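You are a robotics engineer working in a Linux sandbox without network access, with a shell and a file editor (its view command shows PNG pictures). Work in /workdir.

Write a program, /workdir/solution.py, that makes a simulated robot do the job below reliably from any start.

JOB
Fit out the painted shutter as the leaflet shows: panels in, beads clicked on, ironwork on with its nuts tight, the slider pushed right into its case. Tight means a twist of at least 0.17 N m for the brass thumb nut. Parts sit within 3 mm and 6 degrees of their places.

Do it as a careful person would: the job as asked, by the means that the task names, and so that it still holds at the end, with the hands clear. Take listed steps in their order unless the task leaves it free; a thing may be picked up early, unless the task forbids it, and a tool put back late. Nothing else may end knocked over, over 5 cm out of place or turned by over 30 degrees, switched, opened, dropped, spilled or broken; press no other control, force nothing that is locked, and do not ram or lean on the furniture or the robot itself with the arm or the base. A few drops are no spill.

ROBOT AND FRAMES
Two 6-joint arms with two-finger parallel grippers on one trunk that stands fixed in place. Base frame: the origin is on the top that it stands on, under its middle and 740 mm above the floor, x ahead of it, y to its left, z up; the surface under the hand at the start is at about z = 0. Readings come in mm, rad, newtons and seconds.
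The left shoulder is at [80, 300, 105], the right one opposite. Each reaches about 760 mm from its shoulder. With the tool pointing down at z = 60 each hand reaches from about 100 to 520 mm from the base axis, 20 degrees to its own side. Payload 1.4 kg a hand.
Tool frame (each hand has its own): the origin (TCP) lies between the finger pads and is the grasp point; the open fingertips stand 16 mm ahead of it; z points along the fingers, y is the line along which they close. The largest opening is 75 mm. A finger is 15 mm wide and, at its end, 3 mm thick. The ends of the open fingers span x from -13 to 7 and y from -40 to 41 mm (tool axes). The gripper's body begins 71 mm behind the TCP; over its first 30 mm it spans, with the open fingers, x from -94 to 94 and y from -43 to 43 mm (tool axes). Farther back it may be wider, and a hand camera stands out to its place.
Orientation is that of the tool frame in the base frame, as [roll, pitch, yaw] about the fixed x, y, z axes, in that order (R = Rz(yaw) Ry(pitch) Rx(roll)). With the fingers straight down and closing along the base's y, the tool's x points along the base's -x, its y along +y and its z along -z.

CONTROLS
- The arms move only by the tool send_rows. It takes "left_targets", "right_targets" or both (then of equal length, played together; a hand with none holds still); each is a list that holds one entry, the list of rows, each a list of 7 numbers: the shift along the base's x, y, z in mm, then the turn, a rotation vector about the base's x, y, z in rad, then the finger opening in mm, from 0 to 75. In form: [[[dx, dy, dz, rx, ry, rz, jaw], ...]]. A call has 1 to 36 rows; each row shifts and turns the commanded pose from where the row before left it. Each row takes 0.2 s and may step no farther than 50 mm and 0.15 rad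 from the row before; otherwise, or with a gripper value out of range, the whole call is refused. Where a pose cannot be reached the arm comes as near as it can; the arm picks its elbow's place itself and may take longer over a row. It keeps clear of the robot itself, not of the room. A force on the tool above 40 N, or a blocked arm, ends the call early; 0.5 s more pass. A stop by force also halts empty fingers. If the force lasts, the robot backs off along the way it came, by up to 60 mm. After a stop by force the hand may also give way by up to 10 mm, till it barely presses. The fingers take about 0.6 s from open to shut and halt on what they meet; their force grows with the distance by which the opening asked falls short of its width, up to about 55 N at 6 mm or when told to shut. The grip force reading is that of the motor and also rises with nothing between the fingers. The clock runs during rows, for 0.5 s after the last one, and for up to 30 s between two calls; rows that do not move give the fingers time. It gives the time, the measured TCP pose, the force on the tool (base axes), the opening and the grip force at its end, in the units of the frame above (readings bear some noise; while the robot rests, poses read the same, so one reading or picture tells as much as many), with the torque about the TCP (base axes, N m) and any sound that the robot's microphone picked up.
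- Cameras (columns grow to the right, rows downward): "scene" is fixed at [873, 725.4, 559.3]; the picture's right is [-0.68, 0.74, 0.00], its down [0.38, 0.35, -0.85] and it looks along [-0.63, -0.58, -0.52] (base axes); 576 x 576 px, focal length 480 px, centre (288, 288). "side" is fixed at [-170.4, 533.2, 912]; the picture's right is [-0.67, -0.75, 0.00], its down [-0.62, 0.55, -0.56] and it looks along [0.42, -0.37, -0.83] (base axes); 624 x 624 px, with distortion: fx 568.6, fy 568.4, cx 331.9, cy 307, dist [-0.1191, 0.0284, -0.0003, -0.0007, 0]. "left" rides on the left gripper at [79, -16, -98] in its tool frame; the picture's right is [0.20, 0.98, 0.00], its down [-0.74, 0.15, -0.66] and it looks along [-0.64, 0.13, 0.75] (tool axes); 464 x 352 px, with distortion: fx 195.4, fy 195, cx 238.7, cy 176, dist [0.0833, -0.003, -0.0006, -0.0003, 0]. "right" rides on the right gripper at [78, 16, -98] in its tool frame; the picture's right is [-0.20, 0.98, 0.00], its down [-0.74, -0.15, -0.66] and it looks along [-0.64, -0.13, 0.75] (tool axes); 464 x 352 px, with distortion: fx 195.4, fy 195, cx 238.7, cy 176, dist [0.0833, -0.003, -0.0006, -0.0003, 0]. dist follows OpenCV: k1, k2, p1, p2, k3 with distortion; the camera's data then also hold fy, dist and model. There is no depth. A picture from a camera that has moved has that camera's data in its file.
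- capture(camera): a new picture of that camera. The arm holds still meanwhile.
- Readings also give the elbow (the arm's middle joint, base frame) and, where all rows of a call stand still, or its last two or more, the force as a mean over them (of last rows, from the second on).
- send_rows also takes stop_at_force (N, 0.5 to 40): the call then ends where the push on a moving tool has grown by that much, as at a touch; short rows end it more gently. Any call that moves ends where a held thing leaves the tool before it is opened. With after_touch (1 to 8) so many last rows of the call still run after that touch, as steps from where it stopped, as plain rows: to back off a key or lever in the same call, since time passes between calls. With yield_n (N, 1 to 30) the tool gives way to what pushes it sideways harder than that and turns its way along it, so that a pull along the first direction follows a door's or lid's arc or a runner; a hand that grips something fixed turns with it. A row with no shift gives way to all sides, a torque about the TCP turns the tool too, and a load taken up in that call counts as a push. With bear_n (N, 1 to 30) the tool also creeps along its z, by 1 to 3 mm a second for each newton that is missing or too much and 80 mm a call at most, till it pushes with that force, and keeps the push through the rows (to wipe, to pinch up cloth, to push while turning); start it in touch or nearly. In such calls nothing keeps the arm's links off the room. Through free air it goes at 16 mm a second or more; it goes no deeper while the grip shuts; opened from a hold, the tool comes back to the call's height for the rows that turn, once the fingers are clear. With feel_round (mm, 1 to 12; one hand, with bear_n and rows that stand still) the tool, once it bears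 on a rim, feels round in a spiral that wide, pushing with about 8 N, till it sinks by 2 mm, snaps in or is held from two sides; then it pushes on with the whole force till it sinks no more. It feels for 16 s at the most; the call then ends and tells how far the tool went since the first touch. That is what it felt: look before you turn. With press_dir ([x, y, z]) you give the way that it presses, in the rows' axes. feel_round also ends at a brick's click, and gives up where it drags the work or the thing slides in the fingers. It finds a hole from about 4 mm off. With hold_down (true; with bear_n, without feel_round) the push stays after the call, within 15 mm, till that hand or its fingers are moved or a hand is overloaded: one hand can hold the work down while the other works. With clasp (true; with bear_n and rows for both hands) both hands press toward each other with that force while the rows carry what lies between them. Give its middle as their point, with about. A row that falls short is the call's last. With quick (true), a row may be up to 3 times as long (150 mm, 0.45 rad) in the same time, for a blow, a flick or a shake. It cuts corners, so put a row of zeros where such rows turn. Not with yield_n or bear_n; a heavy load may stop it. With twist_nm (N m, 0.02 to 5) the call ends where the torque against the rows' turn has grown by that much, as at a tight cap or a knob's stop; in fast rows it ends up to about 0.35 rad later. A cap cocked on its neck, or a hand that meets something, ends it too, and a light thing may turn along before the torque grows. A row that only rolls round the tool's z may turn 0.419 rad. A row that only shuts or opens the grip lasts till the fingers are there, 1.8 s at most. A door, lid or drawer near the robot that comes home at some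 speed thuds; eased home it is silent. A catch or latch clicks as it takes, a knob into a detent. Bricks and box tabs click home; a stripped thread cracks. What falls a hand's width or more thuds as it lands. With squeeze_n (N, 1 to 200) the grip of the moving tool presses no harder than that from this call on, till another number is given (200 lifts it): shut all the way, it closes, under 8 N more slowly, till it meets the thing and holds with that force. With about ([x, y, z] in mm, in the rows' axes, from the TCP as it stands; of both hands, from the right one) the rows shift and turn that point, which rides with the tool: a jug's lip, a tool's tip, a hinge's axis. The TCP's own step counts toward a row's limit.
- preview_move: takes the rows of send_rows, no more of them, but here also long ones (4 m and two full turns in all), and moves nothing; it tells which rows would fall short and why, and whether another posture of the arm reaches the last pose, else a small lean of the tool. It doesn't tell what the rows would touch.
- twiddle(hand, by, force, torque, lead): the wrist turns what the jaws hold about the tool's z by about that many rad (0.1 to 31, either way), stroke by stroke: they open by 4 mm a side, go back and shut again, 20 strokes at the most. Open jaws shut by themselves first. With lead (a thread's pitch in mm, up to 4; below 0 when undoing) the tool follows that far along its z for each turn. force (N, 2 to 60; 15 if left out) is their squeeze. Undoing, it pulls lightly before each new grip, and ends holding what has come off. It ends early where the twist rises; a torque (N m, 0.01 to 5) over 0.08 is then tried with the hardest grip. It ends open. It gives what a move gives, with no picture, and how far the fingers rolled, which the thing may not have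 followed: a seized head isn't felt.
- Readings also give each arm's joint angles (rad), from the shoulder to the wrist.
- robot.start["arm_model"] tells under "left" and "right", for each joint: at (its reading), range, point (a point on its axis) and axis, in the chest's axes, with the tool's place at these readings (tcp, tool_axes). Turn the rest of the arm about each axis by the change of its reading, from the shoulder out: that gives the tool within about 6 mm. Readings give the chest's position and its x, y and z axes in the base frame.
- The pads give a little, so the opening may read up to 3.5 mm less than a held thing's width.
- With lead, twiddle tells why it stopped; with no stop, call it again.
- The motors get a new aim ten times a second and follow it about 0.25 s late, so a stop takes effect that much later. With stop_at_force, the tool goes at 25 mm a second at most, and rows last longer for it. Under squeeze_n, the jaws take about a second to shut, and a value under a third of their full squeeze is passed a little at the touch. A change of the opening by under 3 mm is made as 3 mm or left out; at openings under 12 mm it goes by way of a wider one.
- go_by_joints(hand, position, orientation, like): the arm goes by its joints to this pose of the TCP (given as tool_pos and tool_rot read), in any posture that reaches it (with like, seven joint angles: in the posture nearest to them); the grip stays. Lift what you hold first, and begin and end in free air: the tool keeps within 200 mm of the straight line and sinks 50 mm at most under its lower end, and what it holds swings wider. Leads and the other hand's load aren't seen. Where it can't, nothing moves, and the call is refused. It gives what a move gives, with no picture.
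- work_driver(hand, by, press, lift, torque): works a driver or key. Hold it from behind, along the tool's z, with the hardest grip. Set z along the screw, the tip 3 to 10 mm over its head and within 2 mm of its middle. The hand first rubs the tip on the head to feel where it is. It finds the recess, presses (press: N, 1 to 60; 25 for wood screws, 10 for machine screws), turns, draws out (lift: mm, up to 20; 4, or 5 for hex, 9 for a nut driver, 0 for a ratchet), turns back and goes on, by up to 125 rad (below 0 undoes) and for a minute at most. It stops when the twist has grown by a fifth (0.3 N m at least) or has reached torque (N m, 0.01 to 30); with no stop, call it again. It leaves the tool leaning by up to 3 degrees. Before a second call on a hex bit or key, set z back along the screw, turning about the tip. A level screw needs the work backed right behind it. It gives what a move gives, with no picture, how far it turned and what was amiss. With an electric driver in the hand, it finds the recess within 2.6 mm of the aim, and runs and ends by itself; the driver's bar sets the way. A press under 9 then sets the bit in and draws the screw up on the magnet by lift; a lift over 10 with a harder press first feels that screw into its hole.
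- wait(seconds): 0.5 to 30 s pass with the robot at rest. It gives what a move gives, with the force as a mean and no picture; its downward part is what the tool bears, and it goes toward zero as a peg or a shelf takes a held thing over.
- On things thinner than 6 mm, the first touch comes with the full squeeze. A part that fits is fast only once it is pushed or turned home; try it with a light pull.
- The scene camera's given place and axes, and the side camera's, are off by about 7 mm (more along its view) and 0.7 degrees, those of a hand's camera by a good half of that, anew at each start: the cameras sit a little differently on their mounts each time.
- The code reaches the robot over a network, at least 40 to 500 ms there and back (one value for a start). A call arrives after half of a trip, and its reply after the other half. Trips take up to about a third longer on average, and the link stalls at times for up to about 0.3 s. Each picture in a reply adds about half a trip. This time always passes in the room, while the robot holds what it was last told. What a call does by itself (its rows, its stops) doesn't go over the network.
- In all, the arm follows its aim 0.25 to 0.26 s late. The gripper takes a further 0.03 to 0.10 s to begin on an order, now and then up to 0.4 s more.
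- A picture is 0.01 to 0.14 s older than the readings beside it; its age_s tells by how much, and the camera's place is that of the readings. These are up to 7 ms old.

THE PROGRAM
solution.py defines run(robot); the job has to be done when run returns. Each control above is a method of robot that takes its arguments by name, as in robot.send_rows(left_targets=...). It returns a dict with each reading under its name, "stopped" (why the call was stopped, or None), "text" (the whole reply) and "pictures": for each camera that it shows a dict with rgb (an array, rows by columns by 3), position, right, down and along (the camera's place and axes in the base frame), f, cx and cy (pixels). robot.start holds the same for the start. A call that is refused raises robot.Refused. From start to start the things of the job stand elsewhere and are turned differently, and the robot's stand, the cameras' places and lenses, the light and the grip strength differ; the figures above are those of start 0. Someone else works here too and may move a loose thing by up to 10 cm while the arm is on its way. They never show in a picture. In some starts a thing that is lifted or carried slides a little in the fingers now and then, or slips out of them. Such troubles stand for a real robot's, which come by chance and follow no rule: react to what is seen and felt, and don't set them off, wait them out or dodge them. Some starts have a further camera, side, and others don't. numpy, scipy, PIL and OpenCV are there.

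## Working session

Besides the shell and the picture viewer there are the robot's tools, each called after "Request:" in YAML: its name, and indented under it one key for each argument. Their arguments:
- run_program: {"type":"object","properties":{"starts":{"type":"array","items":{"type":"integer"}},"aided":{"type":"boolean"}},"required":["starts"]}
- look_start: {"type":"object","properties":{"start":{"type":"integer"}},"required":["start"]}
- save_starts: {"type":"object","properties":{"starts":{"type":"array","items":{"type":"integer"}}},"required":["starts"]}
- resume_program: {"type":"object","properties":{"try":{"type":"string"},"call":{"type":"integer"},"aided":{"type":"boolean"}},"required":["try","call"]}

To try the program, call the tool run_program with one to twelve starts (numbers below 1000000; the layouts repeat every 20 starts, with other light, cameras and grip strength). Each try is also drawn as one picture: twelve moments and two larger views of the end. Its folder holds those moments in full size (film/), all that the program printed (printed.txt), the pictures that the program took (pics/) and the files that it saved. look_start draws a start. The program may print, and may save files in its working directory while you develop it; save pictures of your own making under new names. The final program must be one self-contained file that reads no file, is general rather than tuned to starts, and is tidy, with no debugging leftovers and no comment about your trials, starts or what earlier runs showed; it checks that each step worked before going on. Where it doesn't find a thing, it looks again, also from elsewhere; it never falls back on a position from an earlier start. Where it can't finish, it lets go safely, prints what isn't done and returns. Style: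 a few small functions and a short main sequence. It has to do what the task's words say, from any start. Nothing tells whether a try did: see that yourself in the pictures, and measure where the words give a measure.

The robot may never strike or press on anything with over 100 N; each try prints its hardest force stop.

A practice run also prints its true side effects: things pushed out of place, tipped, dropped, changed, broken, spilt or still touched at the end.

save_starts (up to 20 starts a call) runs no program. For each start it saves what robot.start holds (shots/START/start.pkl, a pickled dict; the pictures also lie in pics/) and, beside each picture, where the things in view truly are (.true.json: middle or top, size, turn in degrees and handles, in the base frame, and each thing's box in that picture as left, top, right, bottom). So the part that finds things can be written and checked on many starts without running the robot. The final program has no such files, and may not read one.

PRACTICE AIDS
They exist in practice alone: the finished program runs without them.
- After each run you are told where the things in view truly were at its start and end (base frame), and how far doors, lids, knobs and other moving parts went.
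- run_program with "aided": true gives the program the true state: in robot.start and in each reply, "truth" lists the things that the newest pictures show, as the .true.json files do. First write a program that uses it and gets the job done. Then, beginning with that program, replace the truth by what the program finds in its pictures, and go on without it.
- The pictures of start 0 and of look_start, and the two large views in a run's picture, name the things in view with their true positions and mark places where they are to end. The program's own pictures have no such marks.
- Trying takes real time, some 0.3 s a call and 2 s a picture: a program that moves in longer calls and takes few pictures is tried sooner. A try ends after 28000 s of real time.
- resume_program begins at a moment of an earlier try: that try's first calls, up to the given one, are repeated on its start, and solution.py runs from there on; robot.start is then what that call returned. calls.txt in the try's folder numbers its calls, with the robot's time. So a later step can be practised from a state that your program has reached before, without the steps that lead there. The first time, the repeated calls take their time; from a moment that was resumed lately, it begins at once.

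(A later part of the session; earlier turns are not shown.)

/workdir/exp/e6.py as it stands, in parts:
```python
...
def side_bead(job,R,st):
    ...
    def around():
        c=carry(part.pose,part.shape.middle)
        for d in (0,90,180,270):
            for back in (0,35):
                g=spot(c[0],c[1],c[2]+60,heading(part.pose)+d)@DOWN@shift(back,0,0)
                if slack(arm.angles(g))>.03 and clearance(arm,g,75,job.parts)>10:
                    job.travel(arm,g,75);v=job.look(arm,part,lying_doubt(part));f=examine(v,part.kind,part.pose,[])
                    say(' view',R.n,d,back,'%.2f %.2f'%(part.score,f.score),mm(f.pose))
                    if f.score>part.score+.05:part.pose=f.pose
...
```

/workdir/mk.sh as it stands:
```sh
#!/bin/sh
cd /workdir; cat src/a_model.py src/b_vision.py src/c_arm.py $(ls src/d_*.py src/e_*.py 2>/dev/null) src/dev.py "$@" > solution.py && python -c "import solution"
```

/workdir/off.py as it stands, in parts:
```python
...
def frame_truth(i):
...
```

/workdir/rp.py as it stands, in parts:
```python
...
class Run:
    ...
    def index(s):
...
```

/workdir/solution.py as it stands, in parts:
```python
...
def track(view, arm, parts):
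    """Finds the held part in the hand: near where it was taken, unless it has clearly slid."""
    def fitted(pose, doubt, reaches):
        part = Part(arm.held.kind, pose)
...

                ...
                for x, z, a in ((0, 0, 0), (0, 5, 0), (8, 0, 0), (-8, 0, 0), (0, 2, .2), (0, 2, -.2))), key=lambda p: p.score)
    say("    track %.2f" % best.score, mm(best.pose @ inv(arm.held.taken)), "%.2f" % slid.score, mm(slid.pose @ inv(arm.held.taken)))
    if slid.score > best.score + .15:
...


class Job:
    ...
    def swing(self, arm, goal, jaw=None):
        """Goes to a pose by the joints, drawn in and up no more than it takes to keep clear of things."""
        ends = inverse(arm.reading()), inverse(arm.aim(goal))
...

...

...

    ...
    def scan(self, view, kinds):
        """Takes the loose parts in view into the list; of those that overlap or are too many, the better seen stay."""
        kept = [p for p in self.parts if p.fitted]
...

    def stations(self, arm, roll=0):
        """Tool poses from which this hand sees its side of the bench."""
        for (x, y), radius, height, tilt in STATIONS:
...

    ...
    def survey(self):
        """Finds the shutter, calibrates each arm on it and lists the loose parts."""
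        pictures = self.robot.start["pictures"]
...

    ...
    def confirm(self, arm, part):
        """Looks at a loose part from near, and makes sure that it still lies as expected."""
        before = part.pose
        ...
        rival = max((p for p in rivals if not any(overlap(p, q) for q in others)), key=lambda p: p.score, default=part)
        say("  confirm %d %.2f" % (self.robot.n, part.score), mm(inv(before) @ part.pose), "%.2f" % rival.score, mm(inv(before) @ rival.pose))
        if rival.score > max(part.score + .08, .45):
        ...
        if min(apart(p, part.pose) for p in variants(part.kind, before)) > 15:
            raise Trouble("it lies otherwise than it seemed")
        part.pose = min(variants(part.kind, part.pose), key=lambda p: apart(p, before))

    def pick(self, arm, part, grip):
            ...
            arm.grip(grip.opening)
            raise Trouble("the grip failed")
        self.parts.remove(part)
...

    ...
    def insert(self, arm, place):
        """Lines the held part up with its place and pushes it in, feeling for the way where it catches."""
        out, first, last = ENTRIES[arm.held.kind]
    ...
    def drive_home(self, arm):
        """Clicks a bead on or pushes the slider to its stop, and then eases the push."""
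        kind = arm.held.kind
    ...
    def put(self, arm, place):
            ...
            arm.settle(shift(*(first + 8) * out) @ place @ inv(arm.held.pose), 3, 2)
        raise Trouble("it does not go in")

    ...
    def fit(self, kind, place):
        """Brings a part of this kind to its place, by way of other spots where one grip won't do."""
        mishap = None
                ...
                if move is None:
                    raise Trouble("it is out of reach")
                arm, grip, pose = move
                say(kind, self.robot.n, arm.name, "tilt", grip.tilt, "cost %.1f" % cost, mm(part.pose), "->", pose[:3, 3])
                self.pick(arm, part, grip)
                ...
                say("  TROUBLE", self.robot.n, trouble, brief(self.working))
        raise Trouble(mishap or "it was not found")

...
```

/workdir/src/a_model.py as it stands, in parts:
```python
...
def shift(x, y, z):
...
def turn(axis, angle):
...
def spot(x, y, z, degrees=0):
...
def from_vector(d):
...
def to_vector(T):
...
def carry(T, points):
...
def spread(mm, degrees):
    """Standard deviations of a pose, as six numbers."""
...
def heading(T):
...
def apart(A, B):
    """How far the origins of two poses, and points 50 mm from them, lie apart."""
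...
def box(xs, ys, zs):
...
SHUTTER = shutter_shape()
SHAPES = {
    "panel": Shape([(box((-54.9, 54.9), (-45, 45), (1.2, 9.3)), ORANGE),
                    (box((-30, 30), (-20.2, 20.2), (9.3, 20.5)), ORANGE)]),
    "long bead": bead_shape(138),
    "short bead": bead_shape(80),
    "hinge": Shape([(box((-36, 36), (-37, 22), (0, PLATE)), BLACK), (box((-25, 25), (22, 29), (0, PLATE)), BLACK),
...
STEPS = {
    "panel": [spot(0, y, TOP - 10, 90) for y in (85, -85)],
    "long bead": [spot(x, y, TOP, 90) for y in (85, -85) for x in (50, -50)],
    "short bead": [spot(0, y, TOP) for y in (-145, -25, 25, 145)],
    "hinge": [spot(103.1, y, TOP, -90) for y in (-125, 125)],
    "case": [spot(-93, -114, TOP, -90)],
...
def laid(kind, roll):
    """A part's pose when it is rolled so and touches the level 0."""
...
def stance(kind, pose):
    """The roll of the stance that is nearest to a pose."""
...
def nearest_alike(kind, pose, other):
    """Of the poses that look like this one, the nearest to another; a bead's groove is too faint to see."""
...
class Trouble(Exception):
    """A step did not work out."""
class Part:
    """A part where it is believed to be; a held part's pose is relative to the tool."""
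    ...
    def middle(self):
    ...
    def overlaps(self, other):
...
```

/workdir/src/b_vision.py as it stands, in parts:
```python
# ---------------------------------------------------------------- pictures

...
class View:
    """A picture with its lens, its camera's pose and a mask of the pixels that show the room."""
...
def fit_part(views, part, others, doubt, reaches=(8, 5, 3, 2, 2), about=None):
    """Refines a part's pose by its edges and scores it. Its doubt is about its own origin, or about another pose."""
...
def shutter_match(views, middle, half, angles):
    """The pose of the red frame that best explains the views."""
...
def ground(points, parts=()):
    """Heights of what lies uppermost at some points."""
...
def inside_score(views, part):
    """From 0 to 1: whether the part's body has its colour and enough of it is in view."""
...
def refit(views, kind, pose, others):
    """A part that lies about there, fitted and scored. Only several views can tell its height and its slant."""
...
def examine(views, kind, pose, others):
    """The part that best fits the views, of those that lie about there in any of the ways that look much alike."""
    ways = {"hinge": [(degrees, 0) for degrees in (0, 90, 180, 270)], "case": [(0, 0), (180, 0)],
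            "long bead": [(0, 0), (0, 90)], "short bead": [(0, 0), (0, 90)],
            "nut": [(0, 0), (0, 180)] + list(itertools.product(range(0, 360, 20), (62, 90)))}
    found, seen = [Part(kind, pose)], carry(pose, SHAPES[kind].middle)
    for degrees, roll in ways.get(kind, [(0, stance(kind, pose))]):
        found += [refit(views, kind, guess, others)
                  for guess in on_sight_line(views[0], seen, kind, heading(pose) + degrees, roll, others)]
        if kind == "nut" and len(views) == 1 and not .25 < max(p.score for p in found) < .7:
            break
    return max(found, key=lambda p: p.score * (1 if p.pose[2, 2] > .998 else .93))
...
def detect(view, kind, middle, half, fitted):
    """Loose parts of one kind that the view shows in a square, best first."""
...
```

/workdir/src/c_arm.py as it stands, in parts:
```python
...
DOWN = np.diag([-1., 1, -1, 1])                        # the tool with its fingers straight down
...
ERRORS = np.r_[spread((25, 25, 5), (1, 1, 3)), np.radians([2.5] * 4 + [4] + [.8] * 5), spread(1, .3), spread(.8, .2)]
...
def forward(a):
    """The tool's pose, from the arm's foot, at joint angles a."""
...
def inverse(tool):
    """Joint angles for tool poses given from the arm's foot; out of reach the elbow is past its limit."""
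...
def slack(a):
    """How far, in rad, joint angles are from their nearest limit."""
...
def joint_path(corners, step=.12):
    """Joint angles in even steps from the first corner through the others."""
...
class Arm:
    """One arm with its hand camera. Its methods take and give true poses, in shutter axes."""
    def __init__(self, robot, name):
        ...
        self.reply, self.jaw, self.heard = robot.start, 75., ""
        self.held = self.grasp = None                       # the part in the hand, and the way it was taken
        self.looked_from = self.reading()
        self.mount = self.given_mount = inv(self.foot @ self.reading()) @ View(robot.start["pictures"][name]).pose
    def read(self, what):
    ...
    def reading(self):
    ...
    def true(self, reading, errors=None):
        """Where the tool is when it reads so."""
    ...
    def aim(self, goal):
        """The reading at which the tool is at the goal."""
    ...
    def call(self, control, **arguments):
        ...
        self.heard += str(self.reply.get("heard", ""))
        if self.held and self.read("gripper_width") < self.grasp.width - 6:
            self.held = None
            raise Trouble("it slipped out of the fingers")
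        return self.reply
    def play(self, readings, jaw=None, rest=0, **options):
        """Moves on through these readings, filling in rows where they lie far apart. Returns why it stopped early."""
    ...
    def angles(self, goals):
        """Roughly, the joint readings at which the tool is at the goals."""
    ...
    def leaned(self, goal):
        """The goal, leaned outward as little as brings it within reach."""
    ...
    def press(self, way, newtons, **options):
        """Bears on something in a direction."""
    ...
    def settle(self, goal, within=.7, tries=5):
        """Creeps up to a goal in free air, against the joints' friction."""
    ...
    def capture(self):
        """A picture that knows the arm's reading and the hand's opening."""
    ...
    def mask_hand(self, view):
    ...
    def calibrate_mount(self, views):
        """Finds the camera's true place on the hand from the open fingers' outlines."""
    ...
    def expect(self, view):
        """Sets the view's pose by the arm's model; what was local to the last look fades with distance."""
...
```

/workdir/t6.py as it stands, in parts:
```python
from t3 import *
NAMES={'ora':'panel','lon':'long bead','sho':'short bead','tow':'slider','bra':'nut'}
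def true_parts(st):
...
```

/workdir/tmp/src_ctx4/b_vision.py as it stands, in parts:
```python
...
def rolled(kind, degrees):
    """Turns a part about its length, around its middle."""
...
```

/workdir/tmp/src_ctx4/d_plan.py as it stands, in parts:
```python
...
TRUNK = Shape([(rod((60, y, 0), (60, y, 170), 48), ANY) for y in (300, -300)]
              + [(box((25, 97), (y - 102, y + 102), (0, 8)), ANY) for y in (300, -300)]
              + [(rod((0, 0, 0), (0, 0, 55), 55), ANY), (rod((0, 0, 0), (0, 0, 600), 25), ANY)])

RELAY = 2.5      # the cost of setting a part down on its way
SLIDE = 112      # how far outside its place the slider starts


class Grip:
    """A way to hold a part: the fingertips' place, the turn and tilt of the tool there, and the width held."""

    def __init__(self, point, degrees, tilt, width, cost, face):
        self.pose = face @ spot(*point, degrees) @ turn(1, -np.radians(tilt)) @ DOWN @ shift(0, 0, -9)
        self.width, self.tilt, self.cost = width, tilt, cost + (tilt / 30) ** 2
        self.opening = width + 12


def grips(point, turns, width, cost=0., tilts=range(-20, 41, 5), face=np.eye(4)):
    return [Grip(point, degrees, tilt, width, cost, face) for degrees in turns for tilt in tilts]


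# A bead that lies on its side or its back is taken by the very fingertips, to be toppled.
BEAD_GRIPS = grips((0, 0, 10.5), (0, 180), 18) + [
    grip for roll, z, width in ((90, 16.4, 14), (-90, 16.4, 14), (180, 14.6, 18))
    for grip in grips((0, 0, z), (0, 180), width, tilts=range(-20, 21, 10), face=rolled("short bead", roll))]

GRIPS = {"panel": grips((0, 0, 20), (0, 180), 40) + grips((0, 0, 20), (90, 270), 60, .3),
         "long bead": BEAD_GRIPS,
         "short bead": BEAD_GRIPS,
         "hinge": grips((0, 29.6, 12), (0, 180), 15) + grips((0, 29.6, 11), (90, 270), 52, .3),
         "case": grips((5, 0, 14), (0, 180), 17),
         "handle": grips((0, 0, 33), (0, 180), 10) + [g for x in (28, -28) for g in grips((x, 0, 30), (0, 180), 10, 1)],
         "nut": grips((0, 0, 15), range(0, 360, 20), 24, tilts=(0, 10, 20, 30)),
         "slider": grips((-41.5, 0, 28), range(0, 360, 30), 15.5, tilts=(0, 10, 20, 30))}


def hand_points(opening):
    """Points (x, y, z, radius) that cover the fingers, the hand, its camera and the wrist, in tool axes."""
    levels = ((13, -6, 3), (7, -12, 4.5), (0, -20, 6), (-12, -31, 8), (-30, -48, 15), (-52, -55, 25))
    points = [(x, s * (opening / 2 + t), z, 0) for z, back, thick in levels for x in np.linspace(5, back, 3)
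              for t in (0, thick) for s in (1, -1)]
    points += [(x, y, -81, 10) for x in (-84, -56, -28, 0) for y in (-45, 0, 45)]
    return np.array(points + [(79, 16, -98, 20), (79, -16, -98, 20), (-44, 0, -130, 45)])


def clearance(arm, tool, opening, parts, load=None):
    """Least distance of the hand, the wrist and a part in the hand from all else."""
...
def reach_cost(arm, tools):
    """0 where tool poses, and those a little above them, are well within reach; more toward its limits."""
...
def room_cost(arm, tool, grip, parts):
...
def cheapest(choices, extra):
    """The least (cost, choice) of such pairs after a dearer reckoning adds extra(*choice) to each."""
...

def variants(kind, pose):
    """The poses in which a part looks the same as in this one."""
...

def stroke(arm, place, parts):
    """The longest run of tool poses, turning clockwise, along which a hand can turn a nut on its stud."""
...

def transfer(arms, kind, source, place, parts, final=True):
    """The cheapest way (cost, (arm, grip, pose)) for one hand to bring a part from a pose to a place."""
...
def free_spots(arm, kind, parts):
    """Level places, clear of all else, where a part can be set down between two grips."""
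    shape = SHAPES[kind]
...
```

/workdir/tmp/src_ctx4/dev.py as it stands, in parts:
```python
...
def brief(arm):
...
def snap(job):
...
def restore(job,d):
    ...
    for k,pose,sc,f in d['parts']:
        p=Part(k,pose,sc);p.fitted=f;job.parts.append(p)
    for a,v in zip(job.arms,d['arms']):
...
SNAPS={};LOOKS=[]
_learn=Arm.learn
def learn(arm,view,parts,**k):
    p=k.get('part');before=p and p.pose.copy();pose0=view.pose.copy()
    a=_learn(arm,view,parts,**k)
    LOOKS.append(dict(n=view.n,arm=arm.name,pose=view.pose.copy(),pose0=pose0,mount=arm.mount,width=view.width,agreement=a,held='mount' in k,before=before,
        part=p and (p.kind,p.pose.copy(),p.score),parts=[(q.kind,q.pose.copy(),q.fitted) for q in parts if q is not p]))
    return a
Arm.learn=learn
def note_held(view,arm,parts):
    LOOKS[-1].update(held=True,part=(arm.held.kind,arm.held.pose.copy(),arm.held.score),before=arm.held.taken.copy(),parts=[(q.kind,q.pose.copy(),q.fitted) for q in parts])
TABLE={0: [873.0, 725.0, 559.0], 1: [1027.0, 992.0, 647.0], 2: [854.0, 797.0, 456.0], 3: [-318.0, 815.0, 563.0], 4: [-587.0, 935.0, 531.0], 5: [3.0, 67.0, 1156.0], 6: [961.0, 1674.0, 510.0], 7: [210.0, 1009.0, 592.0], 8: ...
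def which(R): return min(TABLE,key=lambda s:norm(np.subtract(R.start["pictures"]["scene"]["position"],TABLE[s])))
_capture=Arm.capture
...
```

View /workdir/v/a.png

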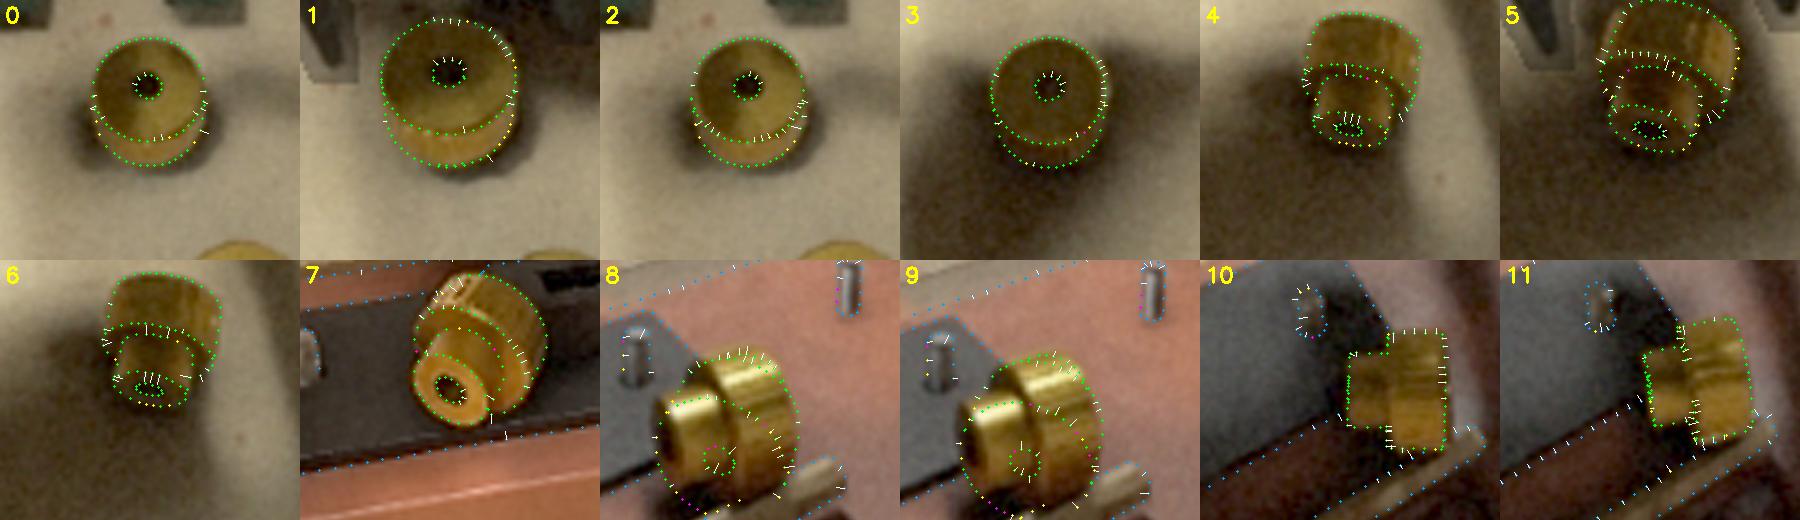

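```bash
cd /workdir && cat > tmp/ed3.py <<'EOF'
b=open('src/b_vision.py').read()
b=b.replace('''        if kind == "nut" and len(views) == 1 and not .25 < max(p.score for p in found) < .7:
            break''','''        if kind == "nut" and len(views) == 1 and (far or not .2 < max(p.score for p in found) < .68):
            break''').replace('''    for degrees, roll in ways.get(''','''    far = norm(views[0].pose[:3, 3] - seen) > 290
    for degrees, roll in ways.get(''')
open('src/b_vision.py','w').write(b)
d=open('src/d_plan.py').read()
i=d.index('\n\nRELAY =');j=d.index('def hand_points')
d=d[:i]+'''
RELAY = 2.5      # the cost of setting a part down on its way
SLIDE = 122      # how far outside its place the slider starts
# A part that is let go this many degrees from a stance topples into it.
LEAN = {"long bead": 30, "short bead": 30, "handle": 28, "nut": 14, "slider": 13}


class Grip:
    """A way to hold a part: the pads' place, the tool's turn and tilt when the part is rolled so, and the width held."""

    def __init__(self, point, roll, degrees, tilt, width, cost):
        self.pose = (shift(*point) @ turn(0, -np.radians(roll)) @ spot(0, 0, 0, degrees) @ turn(1, -np.radians(tilt))
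                     @ DOWN @ shift(0, 0, -9))
        self.width, self.opening, self.cost = width, width + 12, cost + (tilt / (50 if roll else 30)) ** 2


def grips(point, turns, width, cost=0., tilts=range(-20, 41, 5), roll=0):
    return [Grip(point, roll, degrees, tilt, width, cost) for degrees in turns for tilt in tilts]


ALONG, ACROSS, WIDE = (0, 180), (90, 270), range(-45, 46, 5)
# A bead that lies on its side or its back is taken by the very fingertips, to be toppled.
BEAD_GRIPS = (grips((0, 0, 10.5), ALONG, 18) + grips((0, 9.5, 7), ALONG, 14, roll=90)
              + grips((0, -9.5, 7), ALONG, 14, roll=-90) + grips((0, 0, -1), ALONG, 18, roll=180))
GRIPS = {"panel": grips((0, 0, 20), ALONG, 40) + grips((0, 0, 20), ACROSS, 60, .3),
         "long bead": BEAD_GRIPS,
         "short bead": BEAD_GRIPS,
         "hinge": grips((0, 29.6, 12), ALONG, 15) + grips((0, 29.6, 11), ACROSS, 51, .3),
         "case": grips((5, 0, 14), ALONG, 17),
         "handle": (grips((0, 0, 33), ALONG, 10) + grips((28, 0, 30), ALONG, 10, 1) + grips((-28, 0, 30), ALONG, 10, 1)
                    + grips((0, 3, 36.3), ALONG, 10, roll=102)),
         "nut": (grips((0, 0, 15), range(0, 360, 20), 24, tilts=(0, 10, 20, 30))
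                 + grips((0, 1, 13.8), ACROSS, 24, tilts=WIDE, roll=90)
                 + grips((0, 0, 9), ACROSS, 24, tilts=WIDE, roll=180)
                 + grips((0, 0, 9), (0, 30, 60, 120, 150, 180, 210, 240, 300, 330), 24, tilts=[0], roll=180)),
         "slider": (grips((-41.5, 0, 28), range(0, 360, 30), 15.5, tilts=(0, 10, 20, 30))
                    + grips((-41.5, 2, 26.5), ACROSS, 15.5, tilts=WIDE, roll=82)
                    + grips((-41.5, -2, 26.5), ACROSS, 15.5, tilts=WIDE, roll=-82))}


'''+d[j:]
i=d.index('def variants(');j=d.index('def stroke(')
d=d[:i]+d[j:]
i=d.index('def transfer(')
d=d[:i]+'''def transfer(arms, kind, source, places, parts, final=False):
    """The cheapest way (cost, (arm, grip, pose)) for one hand to bring a part from a pose to one of some places."""
    steep = -.2 if not final else -.99 if kind == "nut" else -.7
    ways = [g for g in GRIPS[kind] if source[2] @ g.pose[:, 2] < -.65 and abs(source[2] @ g.pose[:, 1]) < .5
            and places[0][2] @ g.pose[:, 2] < steep]
    poses, choices = np.array([g.pose for g in ways]), []
    for arm in arms if ways else []:
        take = reach_cost(arm, source @ poses) + [g.cost for g in ways]
        if take.min() == np.inf:
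            continue
        run = stroke(arm, places[0], parts) if final and kind == "nut" else []
        for pose in places:
            cost = take + reach_cost(arm, pose @ poses)
            if final and kind == "slider":
                cost += reach_cost(arm, pose @ shift(SLIDE, 0, 0) @ poses)
            if final and kind == "nut":    # it goes on early in a stroke, and the longer that is the better
                step = (pose @ poses)[:, :3, 1] @ np.array([t[:3, 1] for t in run]).reshape(-1, 3).T
                cost += np.where(step > .997, 14 / (len(run) - np.arange(len(run))), np.inf).min(1, initial=np.inf)
            choices += [(c, (arm, g, pose)) for c, g in zip(cost, ways) if c < np.inf]
    return cheapest(choices, lambda arm, g, pose: sum(room_cost(arm, p @ g.pose, g, parts) for p in (source, pose)))


def free_spots(arm, kind, roll, parts, margin=2):
    """Level places, clear of all else, where a part can lie in a stance."""
    corners = carry(laid(kind, roll), SHAPES[kind].corners)
    low, high = corners.min(0) - margin, corners.max(0) + margin
    sole = box(*(np.linspace(low[i], high[i], int((high[i] - low[i]) / 7) + 2) for i in (0, 1)), [3])
    things = [(p.shape, p.pose) for p in parts] + [(TRUNK, arm.stand @ inv(arm.foot))]
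    for x, y in itertools.product((-215, -185, -90, 0, 90, 180), range(-400, 401, 40)):
        z = ground(np.array([[x, y, 0.]]))[0]
        for degrees in [0] if kind == "nut" else range(0, 180, 45):
            above = carry(spot(x, y, z, degrees), sole)
            if (SHUTTER.distance(above - (0, 0, 4)).max() < 0 and SHUTTER.distance(above).min() > 1.5
                    and all(thing.distance(carry(inv(there), above)).min() > 12 for thing, there in things)):
                yield from (spot(x, y, z, degrees + more) for more in range(0, 360, 45 if kind == "nut" else 180))


def toppling(kind, roll):
    """The next stance on the way to upright, and the roll at which the part is let go to fall into it."""
    toward = 90 if roll == 180 else 0
    return toward, toward + np.sign(roll) * LEAN.get(kind, 0)


def plan(arms, part, place, parts):
    """The next move (cost, (arm, grip, pose)) for a part: to its place, or first to a spot on the way there."""
    kind, roll, others = part.kind, stance(part.kind, part.pose), [p for p in parts if p is not part]

    def onward(ground_pose, lying):
        source = ground_pose @ laid(kind, lying)
        if lying:
            return RELAY + transfer(arms, kind, source, [ground_pose @ laid(kind, toppling(kind, lying)[1])], others)[0]
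        return transfer(arms, kind, source, variants(kind, place), others, True)[0]

    best = transfer(arms, kind, part.pose, variants(kind, place), others, True)
    for lying, held_at in [toppling(kind, roll)] + [(roll, roll)] * bool(roll):
        moves = []
        for pose in free_spots(arms[0], kind, lying, others, 8 if roll else 2) if best[0] > RELAY * (1 + bool(lying)) else []:
            cost, move = transfer(arms, kind, part.pose, [pose @ laid(kind, held_at)], others)
            way = sum(norm((pose - end)[:2, 3]) for end in (part.pose, place))
            moves.append((cost + RELAY + way / 1000, (move, pose)))
        cost, choice = cheapest(moves, lambda _, pose: onward(pose, lying))
        if cost < best[0]:
            best = cost, choice[0]
    return best


'''
open('src/d_plan.py','w').write(d)
EOF
python tmp/ed3.py; cat > src/e_job.py <<'EOF'
# ---------------------------------------------------------------- the job

UP, OUTSIDE = np.array([0., 0, 1]), np.array([0., -1, 0])
# For each kind: the side it comes from, how far from its place it first meets something, and how far when it is in.
ENTRIES = {"panel": (UP, 11, 0), "long bead": (UP, 5, 0), "short bead": (UP, 13.5, 0), "hinge": (UP, 13.5, 0),
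           "case": (UP, 13.5, 0), "handle": (UP, 13.5, 0), "nut": (UP, 10.5, 4.6), "slider": (OUTSIDE, 110.5, 0)}
# What the left hand looks at to see its side of the bench; mirrored for the right.
SIGHTS = [(120, 440), (150, 220), (40, 60), (-90, 0), (-150, 200), (-20, 320), (-130, 460)]
TUCKED = inverse(shift(270, 0, 200) @ turn(1, -.26) @ DOWN)
TIGHT = .27      # N m, with a margin for the wrist's friction


def track(view, arm, parts):
    """Finds the held part in the hand: near where it was taken, unless it has clearly slid."""
    tool = view.pose @ inv(arm.mount)

    def fitted(slide, doubt, reaches):
        return fit_part([view], Part(arm.held.kind, tool @ slide @ arm.taken), parts, doubt, reaches, tool)

    best = fitted(np.eye(4), spread((1.2, .3, .4), (.7, 1.2, .7)), (5, 3, 2, 2))
    slid = max((fitted(shift(x, 0, z) @ turn(1, a), spread((4, .3, 3), (.7, 6, .7)), (10, 7, 5, 3, 2, 2))
                for x, z, a in ((0, 0, 0), (0, 5, 0), (8, 0, 0), (-8, 0, 0), (0, 2, .2), (0, 2, -.2))), key=lambda p: p.score)
    say("    track %.2f" % best.score, mm(inv(tool) @ best.pose @ inv(arm.taken)), "%.2f" % slid.score, mm(inv(tool) @ slid.pose @ inv(arm.taken)))
    if slid.score > best.score + .15:
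        say("  SLID", mm(inv(tool) @ slid.pose @ inv(arm.taken)), "%.2f %.2f" % (best.score, slid.score))
        best, arm.taken = slid, inv(tool) @ slid.pose
    arm.held.pose, arm.held.score = inv(tool) @ best.pose, best.score


def twist_withstood(arm):
    """Twists the gripped nut harder and harder, and tells whether the wrist's torque shows that it is tight."""
    for _ in range(12):
        arm.play([arm.reading() @ turn(2, .03)], 0, rest=1, squeeze_n=45)
        torque = -np.dot(arm.read("moment"), arm.reading()[:3, 2])
        say("%.2f" % torque, end=" ")
        if torque > TIGHT:
            return True
    return False


class Job:
    def __init__(self, robot):
        self.robot, self.parts = robot, []
        self.arms = [Arm(robot, "left"), Arm(robot, "right")]
        self.working = self.arms[1]

    def loose(self, kind):
        return [p for p in self.parts if p.kind == kind and not p.fitted]

    def fitted(self):
        return [p for p in self.parts if p.fitted]

    def others(self, part):
        return [p for p in self.parts if p is not part]

    # ------------------------------------------------------------ getting about

    def swing(self, arm, goal, jaw=None):
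        """Goes to a pose by the joints, drawn in and up no more than it takes to keep clear of things."""
        ends = inverse(arm.reading()), inverse(arm.aim(goal))
        opening = max(arm.read("gripper_width"), jaw or 0)

        def gap(a):
            return clearance(arm, arm.true(forward(a)), opening, self.parts, arm.held)

        enough, ways = min(14, gap(ends[0]) - 1, gap(ends[1]) - 1), []
        for tuck in (0, .1, .2, .35, .6, 1):
            corners = [ends[0], *(a + tuck * (TUCKED - a) * (0, 1, 1, 1, 1, 0) for a in ends), ends[1]]
            ways.append((min(map(gap, joint_path(corners, .07))), corners))
            if ways[-1][0] >= enough:
                break
        stopped = arm.play(map(forward, joint_path(max(ways, key=lambda way: way[0])[1])), jaw)
        if stopped:
            raise Trouble(stopped)
        arm.settle(goal, 4, 2)

    def park(self, arm):
        self.swing(arm, arm.stand @ spot(0, 0, 0, 35 * arm.side) @ shift(210, 0, 150) @ turn(1, -.1) @ DOWN)

    def travel(self, arm, goal, jaw=None):
        if self.working is not arm:
            self.park(self.working)
        self.working = arm
        self.swing(arm, arm.leaned(goal), jaw)

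    def rise(self, arm, height):
        arm.settle(arm.leaned(shift(0, 0, height) @ arm.tool()), 4, 3)

    # ------------------------------------------------------------ looking

    def look(self, arm):
        """Takes a picture, and refines the arm's model and the held part's pose by it."""
        view = arm.capture()
        arm.mask_hand(view)
        arm.learn(view, self.parts + ([Part(arm.held.kind, arm.tool() @ arm.held.pose)] if arm.held else []))
        if arm.held:
            track(view, arm, self.parts)
            note_held(view, arm, self.parts)
        return view

    def stations(self, arm, roll=0):
        """Tool poses from which this hand sees its side of the bench."""
        for x, y in SIGHTS:
            x, y, _ = carry(inv(arm.stand), (x, y * arm.side, 0))
            radius = np.clip(np.hypot(x, y) - 70, 165, 430)
            tilt = np.clip((np.hypot(x, y) - radius - 25) / 250, -.2, .35)
            yield arm.stand @ turn(2, np.arctan2(y, x)) @ spot(radius, 0, 175, roll) @ turn(1, -tilt) @ DOWN

    def look_around(self, point):
        """Views of a spot from three sides, by the nearer hand."""
        arm = min(self.arms, key=lambda a: abs(norm(a.stand[:2, 3] - point[:2]) - 250))
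        radial, views = np.degrees(np.arctan2(*(point - arm.stand[:3, 3])[1::-1])), []
        for roll in (70, 0, -70):
            poses = [spot(*point[:2], height, radial + roll) @ shift(out, 0, 0) @ turn(1, -tilt) @ DOWN
                     for height in (105, 140) for out, tilt in ((-45, .25), (-10, 0), (40, -.2), (-120, .45), (-200, .6))]
            poses = [p for p in poses if slack(arm.angles(p)) > .05 and clearance(arm, p, 75, self.parts) > 20]
            if poses:
                self.travel(arm, poses[0], 75)
                views.append(self.look(arm))
        return views

    def scan(self, view, kinds):
        """Takes the loose parts in view into the list; of those that overlap or are too many, the better seen stay."""
        kept = self.fitted()
        found = [p for kind in kinds for p in detect(view, kind, view.pose[:2, 3] + 180 * view.pose[:2, 2], 270, kept)
                 if p.whole and p.score > .5]
        for part in found:
            part.sure = part.score > .62 and part.pose[2, 2] > .998
        for part in sorted(found + [p for p in self.parts if not p.fitted], key=lambda p: -p.score - p.shape.radius / 400):
            if sum(p.kind == part.kind for p in kept) < len(STEPS[part.kind]) and not any(part.overlaps(p) for p in kept):
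                kept.append(part)
        self.parts = kept

    def locate(self, kind, guess):
        """Studies from several sides how a part that is not on the list lies, at or near a guessed pose."""
        point = carry(guess, SHAPES[kind].middle)
        views, leads = self.look_around(point), []
        seen = [(p, view) for view in views for p in detect(view, kind, point[:2], 200, self.fitted())]
        for part, view in sorted(seen, key=lambda pair: -pair[0].score)[:8] + [(Part(kind, guess), v) for v in views[:1]]:
            if (not any(part.overlaps(p) for p in self.loose(kind))
                    and not any(norm(part.middle() - p.middle()) < 3 for p, _ in leads)):
                leads.append((part, view))
        found = [examine([view] + [v for v in views if v is not view], kind, part.pose, self.parts)
                 for part, view in leads[:3] + leads[3:][-1:]]
        part = max(found, key=lambda p: p.score, default=Part(kind, guess))
        say("  locate", self.robot.n, kind, len(views), " ".join("%.2f" % p.score for p in found), mm(part.pose))
        note_part(views, part)
        if part.score > .36:
            part.pose, part.sure, part.studied = nearest_alike(kind, part.pose, guess), True, True
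            self.parts.append(part)

    def search(self, kind):
        """Looks over the whole bench, in more and more ways, till a loose part of this kind is found."""
        for roll, arm in itertools.product((0, 65, -65), sorted(self.arms, key=lambda a: a is not self.working)):
            for pose in self.stations(arm, roll):
                self.travel(arm, pose, 75)
                self.scan(self.look(arm), [kind])
                say("  search", self.robot.n, kind, len(self.loose(kind)))
                if self.loose(kind):
                    return

    def survey(self):
        """Finds the shutter, calibrates each arm on it and lists the loose parts."""
        pictures = self.robot.start["pictures"]
        shutter = shutter_match([View(pictures[c]) for c in ("scene", "side") if c in pictures], (350, 0), 600, range(-12, 13, 3))
        for arm in self.arms:
            arm.stand = inv(shutter) @ arm.foot
        for arm in self.arms:
            for roll in (0, 20, -20):
                views = []
                for pose in list(self.stations(arm, roll)):
                    self.travel(arm, pose, 75)
                    views.append(arm.capture())
                if arm.calibrate(views, (2, 3, 1, 4, 5, 0, 6)):
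                    break
            else:
                raise Trouble(f"the {arm.name} camera cannot make out the shutter")
            for view in views:
                self.scan(view, STEPS)

    # ------------------------------------------------------------ handling

    def confirm(self, arm, part, thorough):
        """Looks at a loose part from near, and makes sure that it still lies as expected."""
        view, others = self.look(arm), self.others(part)
        seen, rivals = refit([view], part.kind, part.pose, others), []
        if thorough and not part.studied:
            rivals = [examine([view], part.kind, seen.pose, others)] + detect(view, part.kind, part.pose[:2, 3], 140, self.fitted())
        rival = max([p.score for p in rivals if p.overlaps(seen)
                     and apart(nearest_alike(p.kind, p.pose, seen.pose), seen.pose) > 12], default=0)
        say("  confirm %d %.2f" % (self.robot.n, seen.score), mm(inv(part.pose) @ seen.pose), "%.2f" % rival)
        note_part([view], seen)
        if seen.score < max(rival, .4 if thorough and not part.studied else .28) or apart(seen.pose, part.pose) > 15:
            part.sure = False
            raise Trouble("it lies otherwise than it seemed")
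        part.pose = seen.pose

    def pick(self, arm, part, grip):
        self.travel(arm, shift(0, 0, 45) @ part.pose @ grip.pose @ shift(0, 0, -10), 75)
        self.confirm(arm, part, True)
        arm.move(arm.leaned(shift(0, 0, 12) @ part.pose @ grip.pose @ shift(0, 0, -10)), jaw=grip.opening, rest=1)
        self.confirm(arm, part, False)
        goal = part.pose @ grip.pose
        arm.settle(goal @ shift(0, 0, -17), 1.2, 3)
        arm.settle(goal, 1.2, 3)
        say("  at grip", mm(inv(goal) @ arm.tool()), end="")
        width = arm.grip(0)
        say(" width", width, mm(inv(goal) @ arm.tool()))
        part.sure = part.studied = False
        if abs(width - grip.width + .5) > 3.2:
            arm.grip(grip.opening)
            raise Trouble("the grip failed")
        self.parts.remove(part)
        part.pose = arm.taken = from_vector(to_vector(inv(arm.tool()) @ goal) * (1, 0, 1, 0, 1, 0)) @ inv(grip.pose)
        arm.held, arm.grasp = part, grip
        self.rise(arm, 30)

    def release(self, arm):
        """Opens the fingers and draws them clear."""
        part, arm.held = arm.held, None
        part.pose = arm.tool() @ part.pose
        self.parts.append(part)
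        sideways = arm.tool()[2, 2] > -.4
        arm.grip(arm.grasp.opening + 12 * sideways)
        arm.settle(arm.leaned(arm.tool() @ shift(0, 0, -45 if sideways else -20)), 4, 2)
        self.rise(arm, 30)
        arm.grip(75)
        return part

    def set_down(self, arm, pose):
        self.travel(arm, shift(0, 0, 25) @ pose @ inv(arm.held.pose))
        self.look(arm)
        arm.settle(shift(0, 0, 7) @ pose @ inv(arm.held.pose), 2, 2)
        arm.move(shift(0, 0, -3) @ pose @ inv(arm.held.pose), stop_at_force=10)
        say("  set down", self.robot.n, mm(inv(pose) @ arm.tool() @ arm.held.pose), brief(arm))
        part = self.release(arm)
        part.sure = pose[2, 2] > .999
        floor = carry(pose, part.shape.corners)[:, 2].min() - part.shape.corners[:, 2].min()
        part.pose = spot(*(part.pose @ inv(pose @ inv(laid(part.kind, 0))) @ pose)[:2, 3] * 0, 0) @ part.pose
        lying = laid(part.kind, stance(part.kind, pose))
        part.pose = spot(*part.middle()[:2], floor, heading(part.pose)) @ shift(*-part.shape.middle[:2], 0) @ lying

    def insert(self, arm, place):
        """Lines the held part up with its place and pushes it in, feeling for the way where it catches."""
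        out, first, last = ENTRIES[arm.held.kind]

        def tool_at(distance):
            return shift(*distance * out) @ place @ inv(arm.held.pose)

        def is_in():
            say("  in?", self.robot.n, mm(inv(place) @ arm.tool() @ arm.held.pose), brief(arm))
            miss = (arm.tool() @ arm.held.pose - place)[:3, 3] - last * out
            return -3.2 < miss @ out < 2.9 and norm(np.cross(miss, out)) < 4.5

        for distance, within in ((first + 12, 2), (first + 5, .8), (first + 2, .7)):
            self.look(arm)
            arm.settle(arm.leaned(tool_at(distance)), within, 4)
        say("  hover", self.robot.n, mm(inv(place) @ arm.tool() @ arm.held.pose))
        arm.heard = ""
        arm.move(tool_at(first - 2), stop_at_force=12)
        for feel in (0, 3):
            if feel:
                arm.press(-out, 12, feel_round=feel)
                if is_in():
                    return True
            arm.move(tool_at(last - 3), stop_at_force=14)
            arm.press(-out, 10)
            if is_in():
                return True
        return False

    def drive_home(self, arm):
        """Clicks a bead on or pushes the slider to its stop, and then eases the push."""
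        kind = arm.held.kind
        for newtons in [18] if kind == "slider" else (18, 26, 30) if "bead" in kind else []:
            if "snap" not in arm.heard:
                arm.press(-ENTRIES[kind][0], newtons)
                say("  pressed", newtons, (arm.tool() @ arm.held.pose)[:3, 3], brief(arm))
        arm.press(-ENTRIES[kind][0], 1)
        return "bead" not in kind or "snap" in arm.heard

    def tighten(self, arm, place):
        """Runs the nut down, stroke by stroke, till it withstands a measured twist."""
        nut, arm.held = arm.held, None
        run, tight, empty = stroke(arm, place, self.parts), False, 0
        start = int(np.argmin([apart(arm.tool(), tool) for tool in run]))
        say("  stroke", len(run), start, end=" ")
        for k in range(700 // len(run)):
            stopped = arm.play([arm.reading()] + [arm.aim(t) for t in run[start::3]], 0, squeeze_n=22, twist_nm=.1, quick=True)
            empty = 0 if arm.read("gripper_width") > 18 else empty + 1
            if stopped or empty:
                say("\n  stop", k, arm.read("moment"), brief(arm)[:90], end=" ")
            tight = bool(stopped) and not empty and twist_withstood(arm)
            if tight or empty == 3:
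                break
            end, start = int(np.argmin([apart(arm.tool(), tool) for tool in run])), 0
            arm.play([arm.reading()] + [arm.aim(t) for t in run[end::-3] + run[:1]], 36, quick=True)
        say("strokes", k, tight, arm.heard)
        after_tight(self, arm)
        arm.play([], 36, rest=1, squeeze_n=200)
        arm.held = nut
        return tight

    def sits(self, part, place, views):
        part.pose = place
        fit_part(views, part, self.others(part), spread((1.2, 1.2, .4), (.4, .4, 1.2)))
        say("  result %d %.2f %.2f" % (self.robot.n, part.score, inside_score(views, part)), mm(inv(place) @ part.pose))
        note_part(views, part)
        return part.score * inside_score(views, part) > .33 and apart(part.pose, place) < 3

    def put(self, arm, place):
        """Puts the held part in its place, makes it fast there and checks how it sits."""
        kind = arm.held.kind
        out, first, _ = ENTRIES[kind]
        self.travel(arm, shift(*(first + 20) * out + 20 * (UP - out * out[2])) @ place @ inv(arm.held.pose))
        for _ in range(3):
            if self.insert(arm, place) and self.drive_home(arm):
                fast = kind != "nut" or self.tighten(arm, place)
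                part = self.release(arm)
                part.fitted = fast and (self.sits(part, place, [self.look(arm)])
                                        or self.sits(part, place, self.look_around(place[:3, 3])))
                if not part.fitted:
                    raise Trouble("it does not sit fast in its place")
                return
            arm.settle(shift(*(first + 8) * out) @ place @ inv(arm.held.pose), 3, 2)
        if "bead" in kind:    # then its groove is taken to face up
            arm.held.pose = arm.taken = arm.taken @ rolled(kind, 180)
        raise Trouble("it does not go in")

    def free_hand(self):
        """After a mishap: sets down what the hand still holds, or finds what it has lost."""
        arm = self.working
        self.rise(arm, 25)
        if arm.held:
            kind, back = arm.held.kind, inv(arm.held.pose)
            roll = stance(kind, DOWN @ arm.held.pose)
            poses = [s @ laid(kind, roll) for s in free_spots(arm, kind, roll, self.parts)]
            spots = [(norm((p @ back - arm.tool())[:2, 3]) / 100 + float(reach_cost(arm, p @ back)), (p,)) for p in poses]
            _, choice = cheapest(spots, lambda pose: room_cost(arm, pose @ back, arm.grasp, self.parts))
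            self.set_down(arm, *choice)
        if arm.lost:
            self.locate(*arm.lost)
            arm.lost = None

    def next_part(self, kind, place):
        """The loose part of this kind that is nearest to a place, once it is known how it lies."""
        for _ in range(6):
            if not self.loose(kind):
                self.search(kind)
            part = min(self.loose(kind), key=lambda p: norm((p.pose - place)[:2, 3]), default=None)
            if part is None:
                break
            if part.sure:
                return part
            self.parts.remove(part)
            self.locate(kind, part.pose)

    def fit(self, kind, place):
        """Brings a part of this kind to its place, by way of other spots where one grip won't do."""
        mishap = None
        for _ in range(24):
            try:
                if mishap:
                    self.free_hand()
                mishap, part = None, self.next_part(kind, place)
                if part is None:
                    break
                cost, move = plan(self.arms, part, place, self.parts)
                if move is None:
                    part.sure = False
                    raise Trouble("it is out of reach")
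                arm, grip, pose = move
                say(kind, self.robot.n, arm.name, "tilt %.0f" % np.degrees(np.arccos(-(part.pose @ grip.pose)[2, 2].clip(-1, 1))), "cost %.1f" % cost, mm(part.pose), "->", mm(pose))
                self.pick(arm, part, grip)
                if norm((pose - place)[:3, 3]) < 1:
                    return self.put(arm, pose)
                self.set_down(arm, pose)
            except Trouble as trouble:
                mishap = trouble
                say("  TROUBLE", self.robot.n, trouble, brief(self.working))
        raise Trouble(mishap or "it was not found")


EOF
python - <<'EOF'
e=open('/workdir/src/e_job.py').read()
e=e.replace("        part.pose = spot(*(part.pose @ inv(pose @ inv(laid(part.kind, 0))) @ pose)[:2, 3] * 0, 0) @ part.pose\n","")
open('/workdir/src/e_job.py','w').write(e)
c=open('/workdir/src/c_arm.py').read()
c=c.replace('''        self.held = self.grasp = None                       # the part in the hand, and the way it was taken
''','''        self.held = self.grasp = self.taken = None          # the part in the hand, the grip and its first pose there
        self.lost = None                                    # the kind and the last pose of a part that slipped out
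''').replace('''            self.held = None
            raise Trouble("it slipped''','''            self.held, self.lost = None, (self.held.kind, self.tool() @ self.held.pose)
            raise Trouble("it slipped''')
c=c.rstrip()+'''

    def calibrate(self, views, order):
        """Fits the arm's model afresh to views of the shutter, taken in this order. Tells whether they agree."""
        self.stand = self.stand @ from_vector(self.errors[:6] * (1, 1, 0, 0, 0, 1))
        self.errors, self.doubt = np.zeros(len(ERRORS)), np.diag(ERRORS ** 2)
        self.calibrate_mount(views)
        for view in views:
            self.mask_hand(view)
            self.expect(view)
        self.stand = inv(shutter_match([views[order[0]]], (0, 0), 330, range(-10, 11, 2))) @ self.stand
        agreements = [self.learn(views[k], [], rough=True) for k in order]
        say(" ".join("%.2f" % a for a in agreements), self.errors[:3], np.degrees(self.errors[3:11]))
        return min(agreements[:2]) > .55


'''
open('/workdir/src/c_arm.py','w').write(c)
d=open('/workdir/src/dev.py').read()
i=d.index('_learn=Arm.learn');j=d.index('TABLE=')
d=d[:i]+'''_learn=Arm.learn
def learn(arm,view,parts,**k):
    a=_learn(arm,view,parts,**k);view.look=dict(n=view.n,arm=arm.name,pose=view.pose.copy(),mount=arm.mount,width=view.width,agreement=a,held=False,
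        part=None,parts=[(q.kind,q.pose.copy(),q.fitted) for q in parts]);LOOKS.append(view.look)
    return a
Arm.learn=learn
def note_held(view,arm,parts):
    view.look.update(held=True,part=(arm.held.kind,arm.held.pose.copy(),arm.held.score),before=arm.taken.copy(),parts=[(q.kind,q.pose.copy(),q.fitted) for q in parts])
def note_part(views,p):
    for v in views:v.look.update(part=(p.kind,p.pose.copy(),p.score),parts=[q for q in v.look['parts'] if q[2] or q[0]!=p.kind or norm((q[1]-p.pose)[:3,3])>25])
def after_tight(job,arm):pass
'''+d[j:]
d=d.replace("p=Part(k,pose,sc);p.fitted=f;","p=Part(k,pose,sc);p.fitted=f;p.sure=True;")
open('/workdir/src/dev.py','w').write(d)
EOF
cat > exp/full.py <<'EOF'
def whole(job,R,skip=True):
    for kind,places in STEPS.items():
        for k,place in enumerate(places):
            SNAPS[R.n]=snap(job)
            try: job.fit(kind,place)
            except Trouble as t:
                say('FAILED',kind,k,t);print('FAILED',kind,k,t)
                if not skip:return
                job.free_hand()
    job.park(job.working);say('END')
def main(R):
    job=Job(R);job.survey()
    say('start',which(R),'missing',[k for k in STEPS if sum(p.kind==k for p in job.parts)<len(STEPS[k])],' '.join('%s%.2f'%(p.kind[:2],p.score) for p in job.parts))
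    whole(job,R)
EOF
./mk.sh exp/full.py && cat > t11.py <<'EOF'
from off import *
exec(compile(open('/workdir/src/e_job.py').read(),'e','exec'))
def say(*a,end='\n'):print(*a,end=end)
def mm(T): return '('+' '.join('%.1f'%v for v in to_vector(T)*(1,1,1,57.3,57.3,57.3))+')'
from t6 import true_parts
def load(run,st,n=6):
    R,arms,views=survey(run,st);job=Job(R);job.arms=list(arms.values())
    p=R.start['pictures'];sh=shutter_match([View(p[c]) for c in("scene","side") if c in p],(350,0),600,range(-12,13,3))
    for a in job.arms:a.stand=inv(sh)@a.foot;a.reply=R.start
    return job,{a:views[a][:n] for a in arms},sh
if __name__=='__main__':
    run=int(sys.argv[1])
    for st in map(int,sys.argv[2:]):
        t=time.time();job,V,sh=load(run,st,6 if run==7 else 7);print(st,'scene',sh[:2,3],heading(sh),frame_truth(st))
        for a in job.arms:
            a.calibrate(V[a.name],(2,3,1,4,0,5) if run==7 else (2,3,1,4,5,0,6))
            for v in V[a.name]:job.scan(v,STEPS)
        T=true_parts(st)
        print('  ',' '.join('%s%.2f%s%s'%(p.kind[:2],p.score,'' if p.sure else '?','' if p.kind=='nut' or min(np.hypot(x-p.middle()[0],y-p.middle()[1]) for k,x,y,_ in T if k==p.kind)<6 else 'XX') for p in job.parts),len(job.parts),'%.0fs'%(time.time()-t))
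EOF
sed -i "s/^from t3 import \*/from off import */" t6.py; (python t11.py 7 11 0 3 10 > tmp/o1 & python t11.py 7 17 15 5 2 > tmp/o2; wait; cat tmp/o1 tmp/o2)
```

```text
11 scene [272. 189.] 0.0 (277.0, 165.0)
17 scene [ 317. -246.] 0.0 (327.0, -235.0)Traceback (most recent call last):
  File "/workdir/t11.py", line 16, in <module>
    a.calibrate(V[a.name],(2,3,1,4,0,5) if run==7 else (2,3,1,4,5,0,6))
    ~~~~~~~~~~~^^^^^^^^^^^^^^^^^^^^^^^^^^^^^^^^^^^^^^^^^^^^^^^^^^^^^^^^
  File "src", line 842, in calibrate
NameError: name 'say' is not defined. Did you mean: 'lay'?
Traceback (most recent call last):
  File "/workdir/t11.py", line 16, in <module>
    a.calibrate(V[a.name],(2,3,1,4,0,5) if run==7 else (2,3,1,4,5,0,6))
    ~~~~~~~~~~~^^^^^^^^^^^^^^^^^^^^^^^^^^^^^^^^^^^^^^^^^^^^^^^^^^^^^^^^
  File "src", line 842, in calibrate
NameError: name 'say' is not defined. Did you mean: 'lay'?
```

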